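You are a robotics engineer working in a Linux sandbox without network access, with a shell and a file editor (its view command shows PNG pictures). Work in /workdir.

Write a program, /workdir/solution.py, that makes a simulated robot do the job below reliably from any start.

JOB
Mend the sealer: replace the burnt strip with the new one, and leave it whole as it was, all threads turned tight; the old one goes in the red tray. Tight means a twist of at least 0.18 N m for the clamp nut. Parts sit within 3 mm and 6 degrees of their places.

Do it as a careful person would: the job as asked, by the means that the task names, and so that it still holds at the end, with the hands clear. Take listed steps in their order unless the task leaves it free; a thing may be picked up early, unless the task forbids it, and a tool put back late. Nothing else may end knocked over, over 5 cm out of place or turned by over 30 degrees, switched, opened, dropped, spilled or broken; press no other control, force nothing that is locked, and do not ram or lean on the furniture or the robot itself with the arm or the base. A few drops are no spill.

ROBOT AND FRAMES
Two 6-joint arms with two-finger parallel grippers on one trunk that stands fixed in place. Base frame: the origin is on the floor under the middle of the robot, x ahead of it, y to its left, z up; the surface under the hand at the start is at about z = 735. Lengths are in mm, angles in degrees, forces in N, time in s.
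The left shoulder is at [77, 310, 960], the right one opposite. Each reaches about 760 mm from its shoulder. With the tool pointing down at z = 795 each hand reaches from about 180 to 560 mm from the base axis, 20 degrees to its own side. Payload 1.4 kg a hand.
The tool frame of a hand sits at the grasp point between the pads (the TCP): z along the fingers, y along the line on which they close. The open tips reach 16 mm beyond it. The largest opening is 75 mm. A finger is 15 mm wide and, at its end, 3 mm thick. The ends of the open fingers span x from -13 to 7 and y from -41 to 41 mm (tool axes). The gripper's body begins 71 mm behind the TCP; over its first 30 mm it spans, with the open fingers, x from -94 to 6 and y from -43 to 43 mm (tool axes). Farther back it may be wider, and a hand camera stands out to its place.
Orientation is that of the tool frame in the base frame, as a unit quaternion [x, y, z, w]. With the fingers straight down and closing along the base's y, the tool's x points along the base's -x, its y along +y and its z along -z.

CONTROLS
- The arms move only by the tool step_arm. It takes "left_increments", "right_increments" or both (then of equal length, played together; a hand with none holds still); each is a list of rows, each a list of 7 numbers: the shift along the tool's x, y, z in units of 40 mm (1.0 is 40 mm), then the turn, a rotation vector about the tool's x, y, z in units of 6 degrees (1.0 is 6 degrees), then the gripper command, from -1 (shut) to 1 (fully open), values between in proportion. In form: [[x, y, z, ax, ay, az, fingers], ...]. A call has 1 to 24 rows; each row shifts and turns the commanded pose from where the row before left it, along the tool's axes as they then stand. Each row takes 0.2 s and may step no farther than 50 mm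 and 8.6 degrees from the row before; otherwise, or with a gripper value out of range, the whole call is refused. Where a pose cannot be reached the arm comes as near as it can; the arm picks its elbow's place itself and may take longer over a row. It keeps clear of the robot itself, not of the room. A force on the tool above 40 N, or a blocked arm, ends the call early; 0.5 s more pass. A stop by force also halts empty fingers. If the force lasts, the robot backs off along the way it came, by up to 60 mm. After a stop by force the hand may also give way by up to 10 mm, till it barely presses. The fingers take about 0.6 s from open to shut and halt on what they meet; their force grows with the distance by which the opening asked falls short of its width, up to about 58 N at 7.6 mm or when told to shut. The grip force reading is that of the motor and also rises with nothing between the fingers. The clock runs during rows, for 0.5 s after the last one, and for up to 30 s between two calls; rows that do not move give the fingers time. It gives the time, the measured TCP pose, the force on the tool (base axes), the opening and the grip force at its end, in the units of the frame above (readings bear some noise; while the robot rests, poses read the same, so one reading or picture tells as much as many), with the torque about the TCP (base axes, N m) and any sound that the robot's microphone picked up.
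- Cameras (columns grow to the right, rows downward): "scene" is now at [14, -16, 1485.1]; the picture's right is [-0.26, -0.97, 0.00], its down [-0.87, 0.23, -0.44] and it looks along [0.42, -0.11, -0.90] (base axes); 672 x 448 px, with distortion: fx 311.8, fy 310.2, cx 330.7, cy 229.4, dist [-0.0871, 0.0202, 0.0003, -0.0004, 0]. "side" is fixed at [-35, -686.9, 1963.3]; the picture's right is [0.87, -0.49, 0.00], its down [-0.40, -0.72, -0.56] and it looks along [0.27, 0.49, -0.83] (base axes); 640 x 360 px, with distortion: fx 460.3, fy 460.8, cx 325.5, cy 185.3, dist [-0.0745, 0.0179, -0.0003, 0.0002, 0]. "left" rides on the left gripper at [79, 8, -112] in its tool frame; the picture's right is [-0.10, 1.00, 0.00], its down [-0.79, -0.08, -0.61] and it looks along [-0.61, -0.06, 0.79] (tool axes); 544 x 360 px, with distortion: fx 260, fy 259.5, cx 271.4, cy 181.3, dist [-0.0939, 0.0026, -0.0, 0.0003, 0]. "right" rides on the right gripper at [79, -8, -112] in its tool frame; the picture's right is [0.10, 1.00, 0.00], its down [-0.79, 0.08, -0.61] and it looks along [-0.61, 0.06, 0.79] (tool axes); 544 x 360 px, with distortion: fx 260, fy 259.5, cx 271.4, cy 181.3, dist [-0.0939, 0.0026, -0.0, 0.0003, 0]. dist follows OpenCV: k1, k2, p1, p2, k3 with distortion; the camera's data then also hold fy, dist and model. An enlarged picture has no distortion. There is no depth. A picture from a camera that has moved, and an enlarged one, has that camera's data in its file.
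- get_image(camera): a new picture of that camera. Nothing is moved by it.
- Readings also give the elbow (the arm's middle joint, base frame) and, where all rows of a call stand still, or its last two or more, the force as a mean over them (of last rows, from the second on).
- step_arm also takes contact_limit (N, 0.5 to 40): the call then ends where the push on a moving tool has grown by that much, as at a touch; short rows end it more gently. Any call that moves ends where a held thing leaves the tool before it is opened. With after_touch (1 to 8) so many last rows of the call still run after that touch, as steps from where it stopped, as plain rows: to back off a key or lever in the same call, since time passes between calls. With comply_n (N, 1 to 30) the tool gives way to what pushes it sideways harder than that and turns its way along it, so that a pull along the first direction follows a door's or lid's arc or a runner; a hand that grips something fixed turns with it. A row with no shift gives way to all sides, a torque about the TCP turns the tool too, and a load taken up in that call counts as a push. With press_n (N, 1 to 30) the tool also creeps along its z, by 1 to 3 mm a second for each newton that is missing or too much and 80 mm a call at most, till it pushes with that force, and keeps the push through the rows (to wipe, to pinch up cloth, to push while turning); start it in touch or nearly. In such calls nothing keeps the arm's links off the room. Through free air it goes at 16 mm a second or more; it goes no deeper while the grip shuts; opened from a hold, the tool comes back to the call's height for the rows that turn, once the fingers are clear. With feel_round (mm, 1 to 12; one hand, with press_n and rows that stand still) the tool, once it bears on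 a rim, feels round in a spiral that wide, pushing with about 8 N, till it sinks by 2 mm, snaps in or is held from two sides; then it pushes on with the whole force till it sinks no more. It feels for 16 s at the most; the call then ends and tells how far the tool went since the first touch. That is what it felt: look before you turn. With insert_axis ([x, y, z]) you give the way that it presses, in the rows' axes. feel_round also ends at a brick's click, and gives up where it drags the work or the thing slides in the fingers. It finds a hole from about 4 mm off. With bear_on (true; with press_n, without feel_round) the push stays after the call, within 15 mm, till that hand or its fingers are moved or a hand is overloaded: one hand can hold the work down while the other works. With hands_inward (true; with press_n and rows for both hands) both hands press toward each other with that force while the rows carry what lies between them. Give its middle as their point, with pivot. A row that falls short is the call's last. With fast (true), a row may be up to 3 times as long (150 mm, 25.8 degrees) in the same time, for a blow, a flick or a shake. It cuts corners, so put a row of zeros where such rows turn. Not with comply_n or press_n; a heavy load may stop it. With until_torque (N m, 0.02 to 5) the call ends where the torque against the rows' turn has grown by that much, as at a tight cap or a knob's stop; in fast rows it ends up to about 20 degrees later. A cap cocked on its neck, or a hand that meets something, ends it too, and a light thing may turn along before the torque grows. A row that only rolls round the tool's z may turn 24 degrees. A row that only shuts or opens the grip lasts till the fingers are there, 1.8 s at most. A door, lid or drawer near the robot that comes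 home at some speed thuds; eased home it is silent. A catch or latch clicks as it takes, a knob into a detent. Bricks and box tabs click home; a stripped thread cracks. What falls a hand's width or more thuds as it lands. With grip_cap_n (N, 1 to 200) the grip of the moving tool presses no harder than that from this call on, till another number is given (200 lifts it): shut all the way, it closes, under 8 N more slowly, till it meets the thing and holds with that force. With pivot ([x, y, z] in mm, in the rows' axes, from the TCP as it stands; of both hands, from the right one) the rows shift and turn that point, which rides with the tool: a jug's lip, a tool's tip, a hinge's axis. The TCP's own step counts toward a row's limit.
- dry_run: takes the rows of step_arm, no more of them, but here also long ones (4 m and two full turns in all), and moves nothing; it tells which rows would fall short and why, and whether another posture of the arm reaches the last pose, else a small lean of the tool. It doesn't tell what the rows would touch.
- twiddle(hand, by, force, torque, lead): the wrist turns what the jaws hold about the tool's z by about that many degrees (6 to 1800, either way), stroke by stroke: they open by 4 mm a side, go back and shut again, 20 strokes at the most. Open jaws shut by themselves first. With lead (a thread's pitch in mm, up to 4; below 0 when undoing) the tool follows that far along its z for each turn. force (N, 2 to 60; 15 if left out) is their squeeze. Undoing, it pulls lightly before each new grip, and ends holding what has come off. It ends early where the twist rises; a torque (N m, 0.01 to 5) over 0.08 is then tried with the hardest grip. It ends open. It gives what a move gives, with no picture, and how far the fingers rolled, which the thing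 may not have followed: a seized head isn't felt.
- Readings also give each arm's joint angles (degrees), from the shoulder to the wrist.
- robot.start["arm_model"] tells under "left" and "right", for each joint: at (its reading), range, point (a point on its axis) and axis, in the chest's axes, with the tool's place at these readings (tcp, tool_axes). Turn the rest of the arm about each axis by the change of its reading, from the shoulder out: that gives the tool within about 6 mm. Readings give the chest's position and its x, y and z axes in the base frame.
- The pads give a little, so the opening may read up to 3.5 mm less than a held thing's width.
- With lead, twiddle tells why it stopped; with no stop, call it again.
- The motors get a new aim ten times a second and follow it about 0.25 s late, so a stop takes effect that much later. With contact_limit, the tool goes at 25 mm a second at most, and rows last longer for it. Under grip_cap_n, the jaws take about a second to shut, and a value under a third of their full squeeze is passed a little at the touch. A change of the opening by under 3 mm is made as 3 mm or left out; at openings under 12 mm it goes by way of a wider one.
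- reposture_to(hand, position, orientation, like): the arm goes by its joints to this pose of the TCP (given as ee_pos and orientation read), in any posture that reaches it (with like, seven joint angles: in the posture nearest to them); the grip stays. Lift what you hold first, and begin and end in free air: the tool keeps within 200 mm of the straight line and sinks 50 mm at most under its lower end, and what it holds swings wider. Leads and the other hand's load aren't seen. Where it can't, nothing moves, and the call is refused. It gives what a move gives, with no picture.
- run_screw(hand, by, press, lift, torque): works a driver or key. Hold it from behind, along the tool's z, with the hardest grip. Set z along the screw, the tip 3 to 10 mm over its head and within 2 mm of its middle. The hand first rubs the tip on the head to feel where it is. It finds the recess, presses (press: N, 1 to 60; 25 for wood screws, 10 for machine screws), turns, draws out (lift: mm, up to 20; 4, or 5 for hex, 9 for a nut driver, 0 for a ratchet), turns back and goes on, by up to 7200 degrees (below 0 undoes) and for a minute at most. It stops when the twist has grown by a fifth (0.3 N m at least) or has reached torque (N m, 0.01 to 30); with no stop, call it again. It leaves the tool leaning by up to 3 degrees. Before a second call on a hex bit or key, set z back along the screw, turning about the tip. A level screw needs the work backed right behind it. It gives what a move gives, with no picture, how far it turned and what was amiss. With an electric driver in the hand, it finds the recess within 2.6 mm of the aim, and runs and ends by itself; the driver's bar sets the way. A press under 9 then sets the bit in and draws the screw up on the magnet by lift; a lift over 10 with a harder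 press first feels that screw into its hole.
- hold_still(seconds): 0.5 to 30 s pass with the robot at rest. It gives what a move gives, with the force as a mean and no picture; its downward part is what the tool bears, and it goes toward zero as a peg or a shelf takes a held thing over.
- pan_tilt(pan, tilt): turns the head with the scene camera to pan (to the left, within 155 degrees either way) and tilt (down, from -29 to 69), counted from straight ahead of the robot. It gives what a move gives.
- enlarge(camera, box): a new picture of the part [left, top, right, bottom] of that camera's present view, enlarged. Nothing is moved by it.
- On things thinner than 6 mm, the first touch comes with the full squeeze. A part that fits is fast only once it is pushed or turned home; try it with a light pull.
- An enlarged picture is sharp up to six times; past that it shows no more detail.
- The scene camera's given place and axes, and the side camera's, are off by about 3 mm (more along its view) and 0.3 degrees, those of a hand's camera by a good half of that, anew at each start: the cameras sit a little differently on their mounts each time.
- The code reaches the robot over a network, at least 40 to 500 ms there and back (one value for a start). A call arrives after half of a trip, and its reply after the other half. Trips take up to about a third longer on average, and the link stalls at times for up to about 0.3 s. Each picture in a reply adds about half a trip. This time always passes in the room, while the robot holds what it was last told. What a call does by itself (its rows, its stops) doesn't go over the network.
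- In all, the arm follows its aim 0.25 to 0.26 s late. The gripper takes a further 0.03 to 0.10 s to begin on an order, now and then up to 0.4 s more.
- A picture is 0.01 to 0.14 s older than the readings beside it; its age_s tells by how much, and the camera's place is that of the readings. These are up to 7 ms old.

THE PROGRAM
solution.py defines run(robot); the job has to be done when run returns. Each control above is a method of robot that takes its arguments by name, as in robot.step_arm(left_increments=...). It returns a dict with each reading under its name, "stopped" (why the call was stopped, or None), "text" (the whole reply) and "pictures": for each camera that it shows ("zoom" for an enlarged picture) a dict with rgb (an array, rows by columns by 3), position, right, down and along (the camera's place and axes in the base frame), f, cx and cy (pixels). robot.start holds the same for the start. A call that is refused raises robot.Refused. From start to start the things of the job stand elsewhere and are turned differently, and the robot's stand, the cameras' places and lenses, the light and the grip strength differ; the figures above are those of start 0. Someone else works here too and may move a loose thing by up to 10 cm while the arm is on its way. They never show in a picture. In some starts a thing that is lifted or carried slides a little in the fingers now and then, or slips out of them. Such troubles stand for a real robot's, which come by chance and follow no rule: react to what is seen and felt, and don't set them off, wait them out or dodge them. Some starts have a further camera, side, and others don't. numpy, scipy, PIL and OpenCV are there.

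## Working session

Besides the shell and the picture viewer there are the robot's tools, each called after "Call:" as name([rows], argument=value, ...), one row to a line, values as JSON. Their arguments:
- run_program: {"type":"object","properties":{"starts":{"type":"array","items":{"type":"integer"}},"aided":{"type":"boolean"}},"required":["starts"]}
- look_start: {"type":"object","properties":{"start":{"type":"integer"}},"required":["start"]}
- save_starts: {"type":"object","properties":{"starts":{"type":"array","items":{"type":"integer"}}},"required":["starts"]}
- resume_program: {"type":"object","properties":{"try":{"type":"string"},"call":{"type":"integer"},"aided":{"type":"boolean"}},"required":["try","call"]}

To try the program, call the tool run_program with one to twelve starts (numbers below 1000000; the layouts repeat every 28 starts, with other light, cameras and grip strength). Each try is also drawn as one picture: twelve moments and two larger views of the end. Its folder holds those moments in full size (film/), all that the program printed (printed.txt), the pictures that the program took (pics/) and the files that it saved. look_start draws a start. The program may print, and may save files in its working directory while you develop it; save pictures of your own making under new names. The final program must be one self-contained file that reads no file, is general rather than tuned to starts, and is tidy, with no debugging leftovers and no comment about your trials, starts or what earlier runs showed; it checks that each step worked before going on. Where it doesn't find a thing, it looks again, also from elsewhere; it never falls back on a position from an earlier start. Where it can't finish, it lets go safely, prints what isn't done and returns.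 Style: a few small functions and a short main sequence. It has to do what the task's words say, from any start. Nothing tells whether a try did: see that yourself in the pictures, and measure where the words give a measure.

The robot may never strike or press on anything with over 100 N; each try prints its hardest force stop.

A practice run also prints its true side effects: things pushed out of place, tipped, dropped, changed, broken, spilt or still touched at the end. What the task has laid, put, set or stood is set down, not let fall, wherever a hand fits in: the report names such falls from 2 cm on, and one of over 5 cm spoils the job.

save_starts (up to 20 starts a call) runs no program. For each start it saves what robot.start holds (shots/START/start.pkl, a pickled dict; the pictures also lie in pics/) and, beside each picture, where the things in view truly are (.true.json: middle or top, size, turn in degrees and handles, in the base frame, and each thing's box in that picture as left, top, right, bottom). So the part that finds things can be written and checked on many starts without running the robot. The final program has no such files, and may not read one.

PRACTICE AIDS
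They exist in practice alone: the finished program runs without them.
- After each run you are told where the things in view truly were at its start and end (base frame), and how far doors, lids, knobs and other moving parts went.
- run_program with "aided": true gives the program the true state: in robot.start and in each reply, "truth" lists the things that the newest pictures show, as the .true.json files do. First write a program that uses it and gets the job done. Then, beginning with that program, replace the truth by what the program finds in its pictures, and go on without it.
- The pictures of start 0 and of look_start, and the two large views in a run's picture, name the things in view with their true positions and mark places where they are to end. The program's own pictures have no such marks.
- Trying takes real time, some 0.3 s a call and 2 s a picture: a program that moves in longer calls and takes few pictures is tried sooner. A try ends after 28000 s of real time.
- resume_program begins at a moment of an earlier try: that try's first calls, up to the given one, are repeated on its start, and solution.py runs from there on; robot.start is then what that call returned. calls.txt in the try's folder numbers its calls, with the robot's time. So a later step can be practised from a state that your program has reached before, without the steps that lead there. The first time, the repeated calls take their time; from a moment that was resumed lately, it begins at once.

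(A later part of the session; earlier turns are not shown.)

```bash
cd /workdir && cat src/geom.py src/dev.py src/arm.py
```

```text
import itertools

import cv2
import numpy as np
from numpy.linalg import inv, norm
from scipy.ndimage import gaussian_filter1d
from scipy.spatial.transform import Rotation


class Mishap(Exception):
    """A step went other than planned; it may be tried again."""


class Failed(Exception):
    """A step can't be done."""


class OutOfView(Exception):
    """An outline lies outside the picture."""


# ---------------------------------------------------------------- poses (4 x 4; mm and degrees)

def unit(v):
    return v / (norm(v, axis=-1, keepdims=True) + 1e-12)


def pose(position=(0, 0, 0), axes=np.eye(3)):
    T = np.eye(4)
    T[:3, :3], T[:3, 3] = axes, position
    return T


def twist(x):
    return pose(x[:3], cv2.Rodrigues(np.radians(np.array(x[3:6], float)))[0])


def untwist(T):
    return np.r_[T[:3, 3], np.degrees(Rotation.from_matrix(T[:3, :3]).as_rotvec())]


def at(x=0, y=0, z=0, yaw=0):
    return twist([x, y, z, 0, 0, yaw])


def apply(T, points):
    return np.asarray(points) @ T[:3, :3].T + T[:3, 3]


def nudge(T, x):
    """T shifted and turned about its own origin, in the outer frame's axes."""
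    return pose(T[:3, 3] + x[:3], twist(x)[:3, :3] @ T[:3, :3])


def gap(A, B):
    """The nudge that takes B to A."""
    return np.r_[A[:3, 3] - B[:3, 3], untwist(A @ inv(B))[3:]]


def raised(T, height):
    return pose((0, 0, height)) @ T


def yaw_of(T):
    return np.degrees(np.arctan2(T[1, 0], T[0, 0]))


def upright(T):
    return at(*T[:3, 3], yaw_of(T))


def line(start, end, pace=25):
    """Poses from start to end, at most pace mm and 7.5 degrees apart."""
    a, b = untwist(start), untwist(end)
    count = int(max(norm((b - a)[:3]) / pace, norm((b - a)[3:]) / 7.5)) + 1
    return [twist(x) for x in np.linspace(a, b, count + 1)]


def spread(*deviations):
    return np.diag(np.square(deviations, dtype=float))


def outside(points, low, high):
    """How far each point lies outside a box."""
    return np.maximum(np.subtract(low, points), np.subtract(points, high)).max(-1)

import pickle, json, os, time
np.set_printoptions(precision=2, suppress=True, linewidth=200)
LOG = open('log.txt', 'w'); REC = open('fits.pkl', 'wb'); DRAW = False; FITS = []
class Proxy:
    n = 0; last = {}; truth = []; pic = None; bench = None
    def __init__(s, robot): s.robot = robot; s.start = robot.start; s.Refused = robot.Refused; Proxy.last = robot.start; Proxy.start0 = {k: {c: dict(p, rgb=None) for c, p in v.items()} if k == 'pictures' else v for k, v in robot.start.items()}; Proxy.truth = robot.start.get('truth', [])
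    def __getattr__(s, name):
        def call(**kw):
            r = getattr(s.robot, name)(**kw); Proxy.n += 1
            if 'clock' in r: Proxy.last = r
            if r.get('pictures') and 'truth' in r: Proxy.truth = r['truth']
            if any(w in r['text'] for w in ('thud', 'click', 'crack', 'sound')): log('SOUND', [l for l in r['text'].split('\n') if any(w in l for w in ('thud', 'click', 'crack', 'sound'))])
            return r
        return call
def log(*a): print('[%d %.0f]' % (Proxy.n, Proxy.last.get('clock', 0)), *a, file=LOG, flush=True)
def true_S():
    S = Proxy.bench and Proxy.bench.sealer
    return None if S is None else at(round((S[0, 3] + 5) / 50) * 50 - 5, round(S[1, 3] / 50) * 50, 804)
def truly(part, seen):
    """seen - true, in the sealer's frame"""
    S = true_S(); key = part.name.split()[-1] if 'strip' not in part.name else part.name
    ts = [t for t in Proxy.truth if 'centre' in t and t['name'].endswith(key)]
    if not ts or S is None: return ''
    seen = S @ inv(Proxy.bench.sealer) @ seen; c = apply(seen, [0, 0, part.size[2] / 2])
    t = min(ts, key=lambda t: norm(t['centre'] - c))
    return 'ERR %s yaw %.1f TRUE %s yaw %s tilt %s' % (c - t['centre'], 0 if part.round else (yaw_of(seen) - t['yaw'] + 90) % 180 - 90, t['centre'] - S[:3, 3] - [0, 0, part.size[2] / 2], t['yaw'], t['tilt'])
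def save(tag, bench):
    arms = [dict({k: v for k, v in vars(a).items() if k not in ('robot', 'wide', 'part')}, part=a.part and a.part.name) for a in bench.arms]
    parts = {n: {k: v for k, v in vars(p).items() if k in ('pose', 'seated', 'tight')} for n, p in bench.parts.items()}
    pickle.dump((Proxy.n, bench.sealer, arms, parts, Proxy.start0), open('ck_%d.pkl' % Proxy.n, 'wb')); log('CHECKPOINT', tag, 'call', Proxy.n)
def restore(path, robot):
    n, S, arms, parts, start = pickle.load(open(path, 'rb')); Proxy.n = n; Proxy.start0 = start
    robot.start = dict(start, **robot.start); robot.start['pictures'] = {c: dict(p, rgb=np.zeros((360, 544, 3), np.uint8)) for c, p in start['pictures'].items()}; bench = Proxy.bench = Bench(robot); bench.sealer = S
    for a, d in zip(bench.arms, arms): vars(a).update(d); a.part = a.part and bench.parts[a.part]
    for n, d in parts.items(): vars(bench.parts[n]).update(d)
    return bench
def log_view(arm, picture, view, around): view.n = Proxy.n; view.side = arm.side if arm else 'scene'; view.held = bool(arm and arm.part); view.hand = arm and arm.hand(); view.opening = arm and arm.opening
DOTS = [None, None]
def log_dots(*a): DOTS[0] = a
def log_try(k, count, share, weakest, good):
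    if DOTS[1] is None or good or (not DOTS[1][-1] and count > DOTS[1][1].sum()): DOTS[1] = (*DOTS[0], weakest, k, good)
def log_fit(view, guess, shape, doubt, pivot, placed, good):
    if DOTS[1] is None: log('   FIT', shape.__name__, 'out of view'); return
    pixels, matched, seen, x, weakest, k, _ = DOTS[1]; DOTS[1] = None; result = placed(x); log_fit2(view, pixels, matched, seen, weakest, guess, shape, doubt, pivot, result, good)
def log_fit2(view, pixels, matched, seen, weakest, guess, shape, doubt, pivot, result, good):
    n = getattr(view, 'n', Proxy.n)
    if not good or weakest < .25: log('   FIT', shape.__name__, 'good' if good else 'BAD', matched.sum(), seen.sum(), round(weakest, 2))
    if REC:
        pickle.dump(dict(n=n, side=getattr(view, 'side', 'scene'), jpg=cv2.imencode('.jpg', view.rgb.astype(np.uint8), [1, 95, cv2.IMWRITE_JPEG_SAMPLING_FACTOR, cv2.IMWRITE_JPEG_SAMPLING_FACTOR_444])[1], free=cv2.imencode('.png', view.free.astype(np.uint8))[1], picture={k: v for k, v in view.picture.items() if k != 'rgb'}, camera=view.camera, hand=getattr(view, 'hand', None), held=getattr(view, 'held', False), opening=getattr(view, 'opening', 0),
            guess=guess, shape=shape.__name__, doubt=doubt, pivot=pivot, result=result, good=good, score=(matched.sum(), seen.sum(), weakest), truth=Proxy.truth, S=Proxy.bench and Proxy.bench.sealer, trueS=true_S(), dots=(pixels.astype(np.float32), matched, seen)), REC); REC.flush()
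    if DRAW: FITS.append(drawn(view.rgb, view.free, pixels, matched, seen)); del FITS[:-24]
def drawn(rgb, free, pixels, matched, seen):
    im = cv2.resize(np.clip(255 * (rgb[..., ::-1] / 255.) ** .7 * (.7 + .3 * free[..., None]), 0, 255).astype(np.uint8), None, fx=2, fy=2, interpolation=cv2.INTER_CUBIC)
    for u, m, s in zip(pixels, matched, seen):
        cv2.circle(im, tuple(int((a + .5) * 32 - 8) for a in u), 28, (0, 255, 0) if m else (0, 0, 255) if s else (255, 255, 0), -1, cv2.LINE_AA, 4)
    return im

# ---------------------------------------------------------------- arms

# The hand frame sits between the fingertips, with z up while the tool leans 20 degrees toward
# its camera; that lean keeps the gripper off the sealer's lid.
HAND = twist([0, 0, 16, 0, 20, 0]) @ pose(axes=np.diag([-1., 1, -1]))
CAMERA = {'left': inv(HAND) @ twist([79.01, 7.76, -111.57, -28.45, -31.39, 91.78]),
          'right': inv(HAND) @ twist([78.84, -7.73, -112.47, -30.57, -27.74, 81.08])}
JOINTS = [0, 1, 3, 4, 5, 6]
FRICTION = np.array([.3, .55, .4, .2, .15, .2])  # degrees by which a moving joint trails
SOFTNESS = np.array([1, 1, 1, 2, 8, 8])          # how readily each joint gives way to a load
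SLACK = .145                                     # degrees of play, each way, in the first joint


def block(first, last, count):
    """Points in the hand frame on a tapered block between two rectangles (xs, ys, z) of the tool's."""
    ends = [[(x, y, z) for x in np.linspace(*xs, 5) for y in ys] for xs, ys, z in (first, last)]
    return apply(inv(HAND), np.linspace(*ends, count).reshape(-1, 3))


FINGER = block(((-6, 6.5), (0, 3.5), 16), ((-95, 7), (0, 24), -56), 12)
PALM = block(((-95, 7), (-50, 0, 50), -60), ((-95, 7), (-50, 0, 50), -110), 3)
BRACKET = block(((7, 105), (-30, 30), -85), ((7, 105), (-30, 30), -130), 2)


def fingers(opening):
    return [(FINGER + [0, opening / 2, 0]) * [1, side, 1] for side in (-1, 1)]


def gripper(opening):
    return np.vstack([*fingers(opening), PALM, BRACKET])


class Arm:
    """An arm, with a running estimate of how its true pose differs from its readings."""

    def __init__(self, robot, side):
        self.robot, self.side = robot, side
        self.sign = 1 if side == 'left' else -1
        self.home = at(250, self.sign * 470, 980)
        model = robot.start['arm_model'][side]
        self.zero, self.points, self.axes, self.range = (
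            np.array(model[key], float)[JOINTS] for key in ('at', 'point', 'axis', 'range'))
        self.range[2, 0] = 20
        self.chest = pose(robot.start['chest position'], np.transpose(robot.start['chest axes']))
        self.end = pose(model['tcp'], np.transpose(model['tool_axes'])) @ HAND
        self.forget()
        self.motor, self.slack = 0, 0
        self.read(robot.start)
        self.slack = 0
        self.command, self.gape = self.reading, self.opening
        self.wide = View(robot.start['pictures'][side])
        self.part, self.hold = None, None  # what the fingers hold, and its pose in the hand frame

    def forget(self):
        # Joint offsets, sag under gravity, a fixed shift, and play that changes with each move.
        self.error, self.oriented = np.zeros(19), False
        self.doubt = spread(*[2] * 5, 3, .5, .5, 1, 1, *[6] * 3, *[1] * 3, *[.2] * 3)

    def read(self, reply):
        mine = lambda key: np.array(reply[f'{self.side}_{key}'], float)
        stated = pose(mine('ee_pos'), Rotation.from_quat(mine('orientation')).as_matrix()) @ HAND
        self.joints, self.opening = mine('joint angles')[JOINTS], float(mine('opening'))
        self.force, self.moment = mine('force'), mine('moment')
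        T, J, _ = self.chain(self.joints)
        self.swing(self.joints[0] + np.linalg.solve(J, gap(stated, T))[0] - self.motor)
        self.reading = nudge(stated, J[:, 0] * self.slack)

    def swing(self, angle):
        self.motor, self.slack = self.motor + angle, np.clip(self.slack - angle, -SLACK, SLACK)

    def chain(self, joints):
        """The hand's pose, its Jacobian, and the effect of each error term on it."""
        T, points, axes = self.chest, [], []
        for point, axis, angle in zip(self.points, self.axes, joints - self.zero):
            points.append(apply(T, point))
            axes.append(T[:3, :3] @ axis)
            T = T @ twist(np.r_[point, axis * angle]) @ pose(-point)
        T, points, axes = T @ self.end, np.array(points), np.array(axes)
        J = np.c_[np.radians(np.cross(axes, T[:3, 3] - points)), axes].T
        lever = (np.cross(apply(T, [-12, 0, 150]) - points, [0, 0, -.01]) * axes).sum(1)
        return T, J, np.c_[J, (J * lever)[:, 1:5], np.eye(6)[:, :3], np.eye(6)]

    def hand(self):
        return nudge(self.reading, self.chain(self.joints)[2] @ self.error)

    def hand_doubt(self):
        A = self.chain(self.joints)[2]
        return A @ self.doubt @ A.T

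    def solve(self, goal, joints=None):
        """Joint angles for a hand pose, and how far they stay from their limits."""
        if joints is None:
            bearing = np.degrees(np.arctan2(goal[1, 3] - self.sign * 300, goal[0, 3] - 60))
            joints = np.r_[-self.sign * bearing, 30, 90, 55, 90, self.sign * (yaw_of(goal) - bearing)]
        for _ in range(12):
            T, J, A = self.chain(joints)
            miss = gap(goal, nudge(T, A @ self.error))
            joints = joints + np.clip(np.linalg.solve(J.T @ J + 1e-3 * np.eye(6), J.T @ miss), -15, 15)
            if abs(miss).max() < .3:
                return joints, min((joints - self.range[:, 0]).min(), (self.range[:, 1] - joints).min())
        return joints, -90

    def play(self, commands, fast=False, **options):
        """Sends commanded hand poses as rows. Returns why the arm stopped, if it did."""
        rows, before = [], self.reading
        shift, turn = (90, 16) if fast else (28, 8.4)
        for command in commands:
            start, step = self.command, gap(command, self.command)
            parts = int(max(norm(step[:3]) / shift, norm(step[3:]) / turn)) + 1
            for k in range(1, parts + 1):
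                last, self.command = self.command, nudge(start, step * k / parts)
                row = untwist(HAND @ inv(last) @ self.command @ inv(HAND)) / [40, 40, 40, 6, 6, 6]
                rows.append([*row.tolist(), min(1, self.gape / 37.5 - 1)])
        if fast:
            options['fast'] = True
        for i in range(0, len(rows), 24):
            reply = self.robot.step_arm(**{self.side + '_increments': rows[i:i + 24]}, **options)
            stopped = reply['stopped'] or ('out of reach' in reply['text'] and 'out of reach')
            if stopped:
                log('STOP', stopped, [line for line in reply['text'].split('\n') if not line.startswith(('left_', 'right_', 'chest', 'head'))])
                break
        self.read(reply)
        if stopped:
            self.command = self.reading
        moved = min(1, norm(gap(self.reading, before)) / 15)
        self.doubt[13:, 13:] += moved * spread(.5, .5, .4, .1, .1, .1)
        return stopped

    def follow(self, goals, free=True, push=0, **options):
        """Moves through true hand poses, leading each joint by its friction.

        With push, it bears down as if to sink by so many mm, without being thrust aside."""
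        joints, commands = self.solve(self.hand(), self.joints)[0], []
        for k, goal in enumerate(goals, 1):
            last, joints = joints, self.solve(goal, joints)[0]
            _, J, A = self.chain(joints)
            if k < len(goals) and free:
                self.swing(joints[0] - last[0])
            yielding = J[2] * SOFTNESS / (J[2] ** 2 @ SOFTNESS)
            lead = J @ (FRICTION * np.clip((joints - last) / .15, -1, 1) - push * yielding)
            commands.append(nudge(goal, lead - A @ self.error))
        before = self.reading
        stopped = self.play(commands, **options)
        if free and not stopped:
            # The robot doesn't tell its commanded pose; in free air the readings show where it is.
            lag = np.linalg.solve(J, gap(self.command, self.reading))
            moving = (abs(np.linalg.solve(J, gap(self.reading, before))) > .2) & (abs(joints - last) > .1)
            due = np.where(moving, FRICTION * np.sign(joints - last), np.clip(lag, -FRICTION, FRICTION))
            if norm((J @ (due - lag))[:3]) < 7 or len(goals) > 4:
                self.command = nudge(self.command, J @ (due - lag) * .5)
        return stopped

    def go(self, goal, pace=25, **options):
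        return self.follow(line(self.hand(), goal, pace)[1:], **options)

    def miss(self, goal):
        """How far the fingertips, or the holes of the part in them, are from where a goal puts them."""
        points = self.part.holes(self.hold) if self.part else np.zeros((1, 3))
        return norm((apply(goal, points) - apply(self.hand(), points)) * [1, 1, .4], axis=1).max()

    def settle(self, goal, tolerance=1., tries=6):
        for k in range(tries):
            if self.miss(goal) < tolerance:
                break
            self.go(goal, pace=8)
        log('   settle', k, gap(goal, self.hand()))

    def squeeze(self, force):
        self.gape = 0
        self.play([self.command], grip_cap_n=force)
        log('   squeeze', self.opening)

    def open(self, gape):
        self.gape, self.part = gape, None
        self.play([self.command])

    def relax(self):
        self.play([self.reading])

    def view(self, around=None, masked=True):
        """A picture from the hand's camera; with around, enlarged on those points."""
        hand = self.hand()
        camera = hand @ CAMERA[self.side]
        if around is None:
            picture = self.robot.get_image(camera=self.side)['pictures'][self.side]
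        else:
            pixels = self.wide.project(apply(self.wide.camera @ inv(camera), around))
            picture = enlarged(self.robot, self.side, pixels, self.wide, 2.2)
        view = View(picture, camera)
        log_view(self, picture, view, around)
        near = fingers(self.opening) + ([apply(self.hold, self.part.points)] if self.part else [])
        for points in [PALM] + near * masked:
            view.mask(apply(hand, points))
        return view

    def calibrate(self, sealer):
        """Looks at the sealer to learn where the hand truly is. Tells whether it was seen."""
        self.wide, hand, A = self.view(), self.hand(), self.chain(self.joints)[2]
        for leeway in 2.5, 12:
            seen, blur = fit(self.wide, sealer, sealer_shape, self.hand_doubt() * leeway, hand[:3, 3], .1)
            if seen is not None:
                miss = gap(sealer @ inv(seen) @ hand, hand)
                log('   look', miss, 'tip', gap(sealer @ inv(seen) @ hand, sealer)[:3], 'sd', np.diag(blur)[:3] ** .5)
                gain = self.doubt @ A.T @ inv(self.hand_doubt() + blur)
                self.error, self.doubt = self.error + gain @ miss, self.doubt - gain @ A @ self.doubt
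                self.wide.camera, self.oriented = self.hand() @ CAMERA[self.side], True
                return True
        return False

    def watch(self):
        """Makes sure that the fingers still have their part, and measures how it sits in them."""
        part = self.part
        if self.opening < part.size[1] - 4:
            self.part = None
            raise Mishap(f'the {part.name} slipped out of the fingers')
        view = self.view(apply(self.hand() @ self.hold, part.points), masked=False)
        view.camera = CAMERA[self.side]
        for leeway in 1, 12:
            seen, _ = fit(view, self.hold, part.shape, spread(1.5, 1, 1.5, 1, 1.5, 1) * leeway, np.zeros(3), .2)
            if seen is not None:
                self.hold = seen
                log('   hold', untwist(seen @ part.grip), truly(part, self.hand() @ seen))
                return
        raise Mishap(f'the {part.name} does not sit well in the fingers')
```

```bash
cd /workdir && cat src/bench.py
```

```text
# ---------------------------------------------------------------- the bench

HOVER = 45                                # how far above a part the hand comes and goes
SEALER_GUESS = at(450, 0, 735 - TABLE)    # only the middle of the region that is searched
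LOOKOUTS = [(-70, 130, 130, -35), (-55, 100, 120, -20), (-30, 60, 150, 0), (-90, 170, 160, -50)]


class Bench:
    """What stands where, and how the arms can get at it."""

    def __init__(self, robot):
        self.robot, self.parts, self.sealer = robot, make_parts(), None
        self.arms = [Arm(robot, 'left'), Arm(robot, 'right')]

    def overview(self, aside):
        """A picture from the head camera, whose pose is corrected by where it shows the sealer."""
        known = self.sealer is not None
        x, y = (self.sealer if known else SEALER_GUESS)[:2, 3]
        self.robot.pan_tilt(pan=float(np.degrees(np.arctan2(y, x))) + aside, tilt=58)
        view = View(self.robot.get_image(camera='scene')['pictures']['scene'])
        log_view(None, view.picture, view, None)
        guess = self.sealer
        if not known:
            body, _ = search(view, BLUE, (300, 100, -MAT), SEALER_GUESS, MAT, (300, 500), lambda points: 1)
            guess = body @ at(yaw=-90) @ at(-20, 0, -MAT)
        seen, _ = fit(view, guess, sealer_shape, spread(10 if known else 35, 10, 4, .5, .5, 3), guess[:3, 3], .1)
        if seen is None:
            return None
        if not known:
            self.sealer = upright(seen)
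            for part in self.parts.values():
                if part.seat is not None and part.name != 'new strip':
                    part.pose, part.seated = self.sealer @ part.seat, True
        view.camera = self.sealer @ inv(seen) @ view.camera
        return view

    def survey(self, part):
        """Takes the hands aside and looks over the whole bench for a part."""
        for arm in self.arms:
            self.rest(arm)
        for aside in 0, -20, 20:
            wide = self.overview(aside)
            if wide is not None:
                corners = apply(self.sealer, [(x, y, MAT) for x in (-260, 130) for y in (-480, 480)])
                view = View(enlarged(self.robot, 'scene', wide.project(corners), wide, 6), wide.camera)
                for guess in self.sightings(part, view, self.sealer, (280, 500)):
                    part.pose, part.seated = guess, False
                    log('   surveyed', part.name, gap(guess, self.sealer), truly(part, guess))
                    return
        raise Failed(f'the {part.name} is nowhere to be seen')

    def locate(self, arm, part):
        """Fits a part's outline where it was last seen, or else where its colour shows nearby."""
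        arm.calibrate(self.sealer)
        near = pose(np.r_[part.pose[:2, 3], self.sealer[2, 3]], self.sealer[:3, :3])
        for guess in itertools.chain([part.pose], self.sightings(part, arm.wide, near, (130, 130))):
            doubt = spread(3, 3, 2, 1, 1, 1.5) if guess is part.pose else spread(8, 8, 4, 1.5, 1.5, 3)
            seen, blur = fit(arm.view(apply(guess, part.points)), guess, part.shape, doubt, guess[:3, 3])
            if seen is not None and np.diag(blur)[:2].max() < 4:
                part.pose = self.grounded(part, seen, arm.wide.camera[:3, 3]) if part.round else seen
                part.seated = part.seat is not None and self.on_seat(part, part.pose)
                log('   found', part.name, gap(part.pose, self.sealer), part.seated, truly(part, part.pose), 'slid', part.pose[2, 3] - seen[2, 3])
                return True
        return False

    def grounded(self, part, seen, eye):
        """Shifts a disc along the line of sight onto its stud or its ground; its size tells less."""
        ray = unit(seen[:3, 3] + [0, 0, part.size[2] / 2] - eye)
        to_stud = gap(self.sealer @ part.seat, seen)[:2]
        if norm(to_stud) < 5:
            return pose(ray * (to_stud @ ray[:2]) / (ray[:2] @ ray[:2])) @ seen
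        drop = min(self.sealer[2, 3] + np.array([TABLE, MAT, 0]) - seen[2, 3], key=abs)
        return pose(ray * drop / ray[2]) @ seen if abs(drop) < 5 else seen

    def inspect(self, arm, part):
        """Finds a part with the hand's camera, or else with the head's."""
        if not self.locate(arm, part):
            self.survey(part)
            raise Mishap(f'the {part.name} was not where it had been')

    def sightings(self, part, view, frame, span):
        """Where a part's colour shows on the mat and on the sealer, the likelier place first."""
        found = [search(view, part.colour, part.patch, frame, level, span,
                        lambda points: self.vacant(points, part, level)) for level in (MAT, 0)]
        log('   search', part.name, [(gap(guess, self.sealer)[[0, 1, 5]], round(float(score), 2)) for guess, score in found])
        for guess, score in sorted(found, key=lambda pair: -pair[1]):
            if score > .2:
                yaw = 90 if part.pose is None else yaw_of(part.pose)
                yield at(*guess[:3, 3], yaw + (0 if part.round else (yaw_of(guess) - yaw + 90) % 180 - 90))

    def vacant(self, points, part, level):
        """Whether a part could lie at each of some points: on the sealer, or else beside it."""
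        local = apply(inv(self.sealer), points)
        free = (outside(local[..., :2], BODY[0][:2], BODY[1][:2]) < 0) == (level == 0)
        for other in self.parts.values():
            if other is not part and other.colour == part.colour and other.pose is not None:
                free &= outside(apply(inv(other.pose), points)[..., :2], other.low[:2], other.high[:2]) > 6
        return free & (local[..., 0] < MAT_HIGH[0])

    def on_seat(self, part, place):
        """Whether a part's holes are over its pins or studs, and all the way down."""
        holes = part.holes(inv(self.sealer @ part.seat) @ place)
        aside = np.hypot(abs(holes[:, 0]) - part.hole, holes[:, 1]).max()
        return aside < 4.5 and holes[:, 2].max() < (10 if part.threaded else 4.5)

    def room(self, points, ignored=None):
        """How far the nearest of some points stays from everything but one part."""
        local = apply(inv(self.sealer), points)
        return min([outside(local, *box).min() for box in OBSTACLES] +
                   [part.distance(points).min() for part in self.parts.values()
                    if part is not ignored and part.pose is not None])

    def ease(self, arm, part, place):
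        """How comfortably an arm can grip a part at a place; not at all below 0."""
        hand = part.hand(place)
        room = self.room(apply(raised(hand, 6), gripper(part.gape)), part)
        if room < 4:
            return -90
        ease = min(15, 5 * (room - 4), *(arm.solve(raised(hand, z))[1] - 5 for z in (0, HOVER)))
        return ease * (1 - abs(yaw_of(hand)) / 1000 + arm.sign * hand[1, 3] / 2000)

    def route(self, part, start, goal):
        """The ease, arm, start and goal of the best way to move a part, never end for end."""
        routes = []
        for arm in self.arms:
            picks, puts = ([(self.ease(arm, part, place), place) for place in part.turned(end)]
                           for end in (start, goal))
            reach = sum(ease > 0 for ease, _ in picks + puts) / len(picks)
            routes += [((min(a, b) + .1 * max(a, b)) * reach if min(a, b) > 0 else -1, arm, pick, put)
                       for (a, pick), (b, put) in itertools.product(picks, puts)
                       if part.round or abs(yaw_of(pick) - yaw_of(put)) < 110]
        return max(routes, key=lambda route: route[0], default=(-1,))

    def free_places(self, part):
        """Places on the mat with room for a part, the handiest first."""
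        best = (0, 200 * np.sign(part.seat[1, 3]), 0) if part.round else (-100, 0, 90)
        yaws = [0] if part.round else range(50, 131, 10)
        grid = itertools.product(range(-180, 81, 20), range(-380, 381, 20), yaws)
        for x, y, yaw in sorted(grid, key=lambda spot: norm(np.subtract(spot, best) * [1, 1, 5])):
            points = apply(at(x, y, MAT, yaw), part.points)
            if (outside(points[:, :2], MAT_LOW, MAT_HIGH).max() < 0 and
                    self.room(apply(self.sealer, points), part) > 28):
                yield self.sealer @ at(x, y, MAT, yaw)

    def plan(self, part, goal):
        """A route to the goal; to a free place if there is no goal, or if no one grip gets there."""
        if goal is not None:
            route = self.route(part, part.pose, goal)
            if route[0] > 0:
                return *route[1:], True
        for place in self.free_places(part):
            route = self.route(part, part.pose, place)
            if route[0] > 3 and (goal is None or self.route(part, place, goal)[0] > 3):
                return *route[1:], goal is None
        raise Failed(f'the {part.name} is out of reach')

    def travel(self, arm, goal):
        """Moves a hand to a pose along the lowest path that keeps it and its part clear."""
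        start, points = arm.hand(), gripper(max(arm.gape, arm.opening))
        if arm.part:
            points = np.vstack([points, apply(arm.hold, arm.part.points)])
        for floor in min(start[2, 3], goal[2, 3]) + np.arange(0, 200, 12):
            way = [raised(T, max(0, floor - T[2, 3])) for T in line(start, goal)]
            if self.sealer is None or min(self.room(apply(T, points), arm.part) for T in way[1:]) > 15:
                break
        rise, fall = (line(a, b)[1:] * int(norm(gap(a, b)) > 1) for a, b in ((start, way[0]), (way[-1], goal)))
        if arm.follow(rise + way[0 if rise else 1:] + fall):
            raise Mishap(f'the {arm.side} arm was stopped on its way')

    def rest(self, arm):
        if norm(gap(arm.hand(), arm.home)) > 25:
            self.travel(arm, arm.home)

    def orient(self, arm):
        """Has a hand look at the sealer, if need be from a little higher."""
        if not arm.calibrate(self.sealer):
            arm.go(raised(arm.hand(), 25), pace=10)
            if not arm.calibrate(self.sealer):
                arm.forget()
                raise Mishap(f'the {arm.side} hand did not see the sealer')

    def engage(self, arm):
        """Takes the other arm out of the way, and lets this one get its bearings."""
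        self.rest(self.arms[arm is self.arms[0]])
        for x, y, z, yaw in LOOKOUTS:
            if not arm.oriented:
                self.travel(arm, self.sealer @ at(x, arm.sign * y, z, arm.sign * yaw))
                arm.calibrate(self.sealer)
        if not arm.oriented:
            raise Mishap(f'the {arm.side} hand did not see the sealer')
```

```bash
cd /workdir && cat src/work.py
```

```text
# ---------------------------------------------------------------- the work

GRIP, FIRM = 30, 200   # N, for carrying and for turning nuts
TIGHT = .3             # N m; well over what is asked, since the wrist's friction is read with it
THREAD = 6             # mm of stud that a nut runs down, at 1 mm a turn


def pick(bench, arm, part):
    """Takes a part, undoing it first if it is a nut on its stud, and lifts it."""
    bench.engage(arm)
    arm.gape = part.gape
    stations = [(HOVER, 0 if part.round else 25), (15, 0)]
    bench.travel(arm, part.hand(part.pose, *stations[0]))
    for station in stations:
        arm.settle(part.hand(part.pose, *station), 2)
        expected = part.pose
        if part.seated:
            bench.orient(arm)
        else:
            bench.inspect(arm, part)
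        if norm(gap(part.pose, expected)[[0, 1, 5]]) > 15:
            raise Mishap(f'the {part.name} has been moved')
        if part.seated and part.threaded:
            unscrew(bench, arm, part)
            break
    else:
        arm.settle(part.hand(part.pose))
        grasp(arm, part)
    part.pose, part.seated = None, False
    if not lifts(arm, HOVER):
        raise Mishap(f'the {part.name} is stuck')
    arm.watch()


def grasp(arm, part):
    arm.squeeze(FIRM if part.threaded else GRIP)
    if abs(arm.opening - part.size[1]) > 3:
        raise Mishap(f'the fingers missed the {part.name}')
    arm.part, arm.hold = part, inv(part.grip)


def release(arm):
    part = arm.part
    arm.relax()
    arm.open(part.gape)
    arm.go(raised(arm.hand(), 30), pace=12)
    arm.go(arm.hand() @ at(-15 * (not part.round), 0, HOVER - 30), pace=12)


def strokes(bench, arm, nut):
    """The hand's pose on a nut by its yaw and the nut's height, and the yaws that a stroke spans."""
    hand = lambda yaw, height: nut.hand(bench.sealer @ nut.seat @ at(yaw=yaw), height)
    yaws = [yaw for yaw in range(-105, 106, 5) if bench.ease(arm, nut, bench.sealer @ nut.seat @ at(yaw=yaw)) > 3]
    run = max(np.split(yaws, np.flatnonzero(np.diff(yaws) > 5) + 1), key=len)
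    spare = max(0, run[-1] - run[0] - 180) / 2
    log('   strokes', arm.side, run[0], run[-1])
    return hand, run[0] + spare, run[-1] - spare


def regrip(bench, arm, nut, hand):
    """Turns the open hand round a nut to a new pose, and takes hold there."""
    arm.follow(line(arm.hand(), hand)[::-2][::-1], fast=True)
    arm.settle(hand, 1.5, 2)
    bench.orient(arm)
    arm.settle(hand, 1.5, 3)
    log('   nut', truly(nut, hand @ inv(nut.grip)))
    save('stroke', bench)
    grasp(arm, nut)


def unscrew(bench, arm, nut):
    """Turns a nut stroke by stroke until it comes along at a light pull."""
    hand, first, last = strokes(bench, arm, nut)
    for yaw in last, first:
        bench.travel(arm, hand(yaw, 35))
        bench.orient(arm)
    height = max(0, gap(nut.pose, bench.sealer @ nut.seat)[2])
    arm.go(hand(first, height), pace=12)
    for _ in range(int(720 * THREAD / (last - first))):
        regrip(bench, arm, nut, hand(first, height))
        height = min(THREAD, height + (last - first) / 360)
        arm.follow(line(arm.hand(), hand(last, height))[1:], free=False)
        nut.pose = raised(bench.sealer @ nut.seat, height)
        if height > THREAD - 2:
            if lifts(arm, 12):
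                return
            arm.go(hand(last, height), free=False)
        arm.open(nut.gape)
    raise Mishap(f'the {nut.name} does not come off')


def lifts(arm, height):
    """Pulls lightly upward, and tells whether the hand followed."""
    start = arm.hand()
    arm.go(raised(start, height), pace=6, free=False)
    log('   pull', gap(arm.hand(), start)[:3], arm.force, arm.opening)
    return gap(arm.hand(), start)[2] > height / 2


def set_down(bench, arm, place):
    part = arm.part
    bench.travel(arm, raised(place, HOVER) @ inv(arm.hold))
    arm.calibrate(bench.sealer)
    arm.watch()
    arm.go(raised(place, 12) @ inv(arm.hold), pace=12)
    arm.go(raised(place, -4) @ inv(arm.hold), pace=4, free=False)
    part.pose = arm.hand() @ arm.hold
    log('   down', gap(part.pose, place), arm.force)
    release(arm)
    bench.inspect(arm, part)


def discard(bench, arm, place):
    """Lays the held part in the tray, wherever that is by now."""
    part, tray = arm.part, bench.parts['tray']
    inside = inv(upright(tray.pose)) @ place
    for _ in range(3):
        bench.travel(arm, place @ at(-60, 0, 60) @ inv(arm.hold))
        bench.inspect(arm, tray)
        aimed, place = place, upright(tray.pose) @ inside
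        if norm(gap(place, aimed)) < 15:
            break
    set_down(bench, arm, place)
    if tray.distance(apply(part.pose, part.points)).min() < 0:
        raise Mishap(f'the {part.name} is not in the tray')


def lower(arm, place, height, **options):
    """Lowers the held part to a height over a place. Returns how high its holes then are."""
    arm.go(raised(place, height) @ inv(arm.hold), free=False, **options)
    return heights(arm, place)


def heights(arm, place):
    arm.watch()
    holes = arm.part.holes(inv(place) @ arm.hand() @ arm.hold)
    log('   holes', (holes - arm.part.holes(np.eye(4))).ravel(), arm.force)
    return holes[:, 2]


def insert(bench, arm, place):
    """Brings the held part's holes over its pins or studs and lowers it onto them."""
    part = arm.part
    top = (PIN_TOP if part.hole == PIN else STUD_TOP) - part.seat[2, 3]
    bench.travel(arm, raised(place, HOVER) @ inv(arm.hold))
    for attempt in range(5):
        for k in range(5):
            bench.orient(arm)
            arm.watch()
            if k > 1 and arm.miss(raised(place, top + 4) @ inv(arm.hold)) < .8:
                break
            arm.settle(raised(place, top + (4 if k else 12)) @ inv(arm.hold), .6, 4)
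        log('ALIGNED', part.name, k, gap(arm.hand() @ arm.hold, place))
        save('aligned', bench)
        depth = lower(arm, place, top - 7, pace=2)
        for radius in 2, 3.5:
            if depth.max() > top - 2.5:
                wiggle(arm, raised(place, depth.mean()), radius)
                depth = heights(arm, place)
        if depth.max() < top - 2.5 and (part.threaded or lower(arm, place, -4, pace=3).max() < 3.5):
            log('INSERTED', part.name, attempt)
            return
        arm.go(raised(place, top + 12) @ inv(arm.hold), pace=5, free=False)
    raise Mishap(f'the {part.name} does not go on')


def wiggle(arm, place, radius):
    """Slides the held part in a growing spiral under a light push, swinging it if it is long."""
    s = np.linspace(0, 1, 45)[1:] ** .6
    swing = np.degrees(radius / arm.part.hole) * .6 if arm.part.hole else 0
    path = [at(radius * r * np.cos(20 * r), radius * r * np.sin(20 * r), 0, swing * r * np.sin(47 * r)) for r in s]
    log('   wiggle', radius)
    arm.follow([place @ T @ inv(arm.hold) for T in path + [np.eye(4)]], free=False, push=6)


def tighten(bench, arm, nut):
    """Turns a nut that sits on the tip of its stud down, stroke by stroke, until it is tight."""
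    hand, last, first = strokes(bench, arm, nut)
    yaw, turns = lambda: yaw_of(inv(bench.sealer) @ arm.hand()), 0
    while turns < 2 * THREAD:
        start, height = yaw(), max(0, THREAD - turns)
        stopped = arm.follow(line(hand(start, height), hand(last, height))[1:], free=False, push=3,
                             until_torque=TIGHT)
        turns += max(start - yaw(), 30) / 360
        log('   stroke', round(start - yaw()), round(turns, 1), bool(stopped), arm.moment, arm.force, arm.opening)
        if stopped:
            arm.go(hand(yaw() - 6, 0), free=False)
            log('   twist', arm.moment, arm.force)
            if arm.moment[2] > TIGHT:
                if turns < THREAD - 1.5:
                    raise Mishap(f'the {nut.name} jams on its thread')
                return
        arm.relax()
        arm.open(nut.gape)
        regrip(bench, arm, nut, hand(first, max(0, THREAD - turns)))
    raise Mishap(f'the {nut.name} does not get tight')


def fasten(bench, arm, place):
    part = arm.part
    insert(bench, arm, place)
    part.pose = place
    if part.threaded:
        tighten(bench, arm, part)
    release(arm)
    bench.inspect(arm, part)
    if not part.seated:
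        raise Mishap(f'the {part.name} is not in its place')


def recover(bench, arm):
    """Lets go of whatever a hand holds: on the mat if it lifts freely, else where it sticks."""
    arm.relax()
    part = arm.part
    if part is None or arm.opening < part.size[1] - 4:
        arm.open(max(arm.opening, 42))
        arm.go(raised(arm.hand(), 30), pace=12)
        return
    if not lifts(arm, 16):
        part.pose = arm.hand() @ arm.hold
        release(arm)
        return
    bench.engage(arm)
    places = (place for spot in bench.free_places(part) for place in part.turned(spot)
              if bench.ease(arm, part, place) > 3 and abs(yaw_of(place) - yaw_of(arm.hand())) < 110)
    place = next(places, None)
    if place is None:
        raise Failed(f'there is no room for the {part.name}')
    bench.travel(arm, part.hand(place, HOVER))
    arm.go(part.hand(place, -3), pace=5, free=False)
    part.pose = place
    release(arm)


def move(bench, name, where):
    """Brings a part to the mat, into the tray or to its seat, trying again after any mishap."""
    part, tray, arm = bench.parts[name], bench.parts['tray'], None
    for _ in range(10):
        try:
            if arm:
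                recover(bench, arm)
                arm = None
            if part.pose is None:
                bench.survey(part)
            goal, finish = {'mat': (None, set_down), 'seat': (bench.sealer @ part.seat, fasten),
                            'tray': (raised(upright(tray.pose), TRAY_FLOOR), discard)}[where]
            arm, part.pose, place, final = bench.plan(part, goal)
            log('MOVE', name, where, arm.side, gap(part.pose, bench.sealer)[[0, 1, 5]], gap(place, bench.sealer)[[0, 1, 5]], final)
            pick(bench, arm, part)
            save('picked', bench)
            (finish if final else set_down)(bench, arm, place)
            if final:
                save('moved ' + name, bench)
                return
            arm = None
        except Mishap as mishap:
            log('MISHAP', mishap)
            part.seated = False
    raise Failed(f'the {name} could not be brought to its place')


def take_stock(bench):
    strip = bench.parts['new strip']
    bench.survey(strip)
    bench.parts['rests'].pose, strip.pose = strip.pose, raised(strip.pose, 8)
    bench.survey(bench.parts['tray'])


STEPS = [('right nut', 'mat'), ('left nut', 'mat'), ('left collar', 'mat'), ('right collar', 'mat'),
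         ('cover', 'mat'), ('burnt strip', 'tray'), ('new strip', 'seat'), ('cover', 'seat'),
         ('right collar', 'seat'), ('left collar', 'seat'), ('left nut', 'seat'), ('right nut', 'seat')]



def leave(bench):
    """Frees both hands and takes them clear of the work."""
    for arm in bench.arms:
        try:
            if arm.gape == 0:
                recover(bench, arm)
            bench.rest(arm)
        except (Mishap, Failed, bench.robot.Refused) as trouble:
            print(f'The {arm.side} hand is not back at rest: {trouble}.')


def work(bench, steps):
    try:
        if bench.sealer is None:
            take_stock(bench)
        while steps:
            move(bench, *steps[0])
            steps.pop(0)
    except (Mishap, Failed, bench.robot.Refused) as trouble:
        log('FAILED', trouble)
        print(f'Stopped: {trouble}. Not done:', ', '.join(f'{name} to {where}' for name, where in steps))
    leave(bench)
    log('END', len(steps))
```

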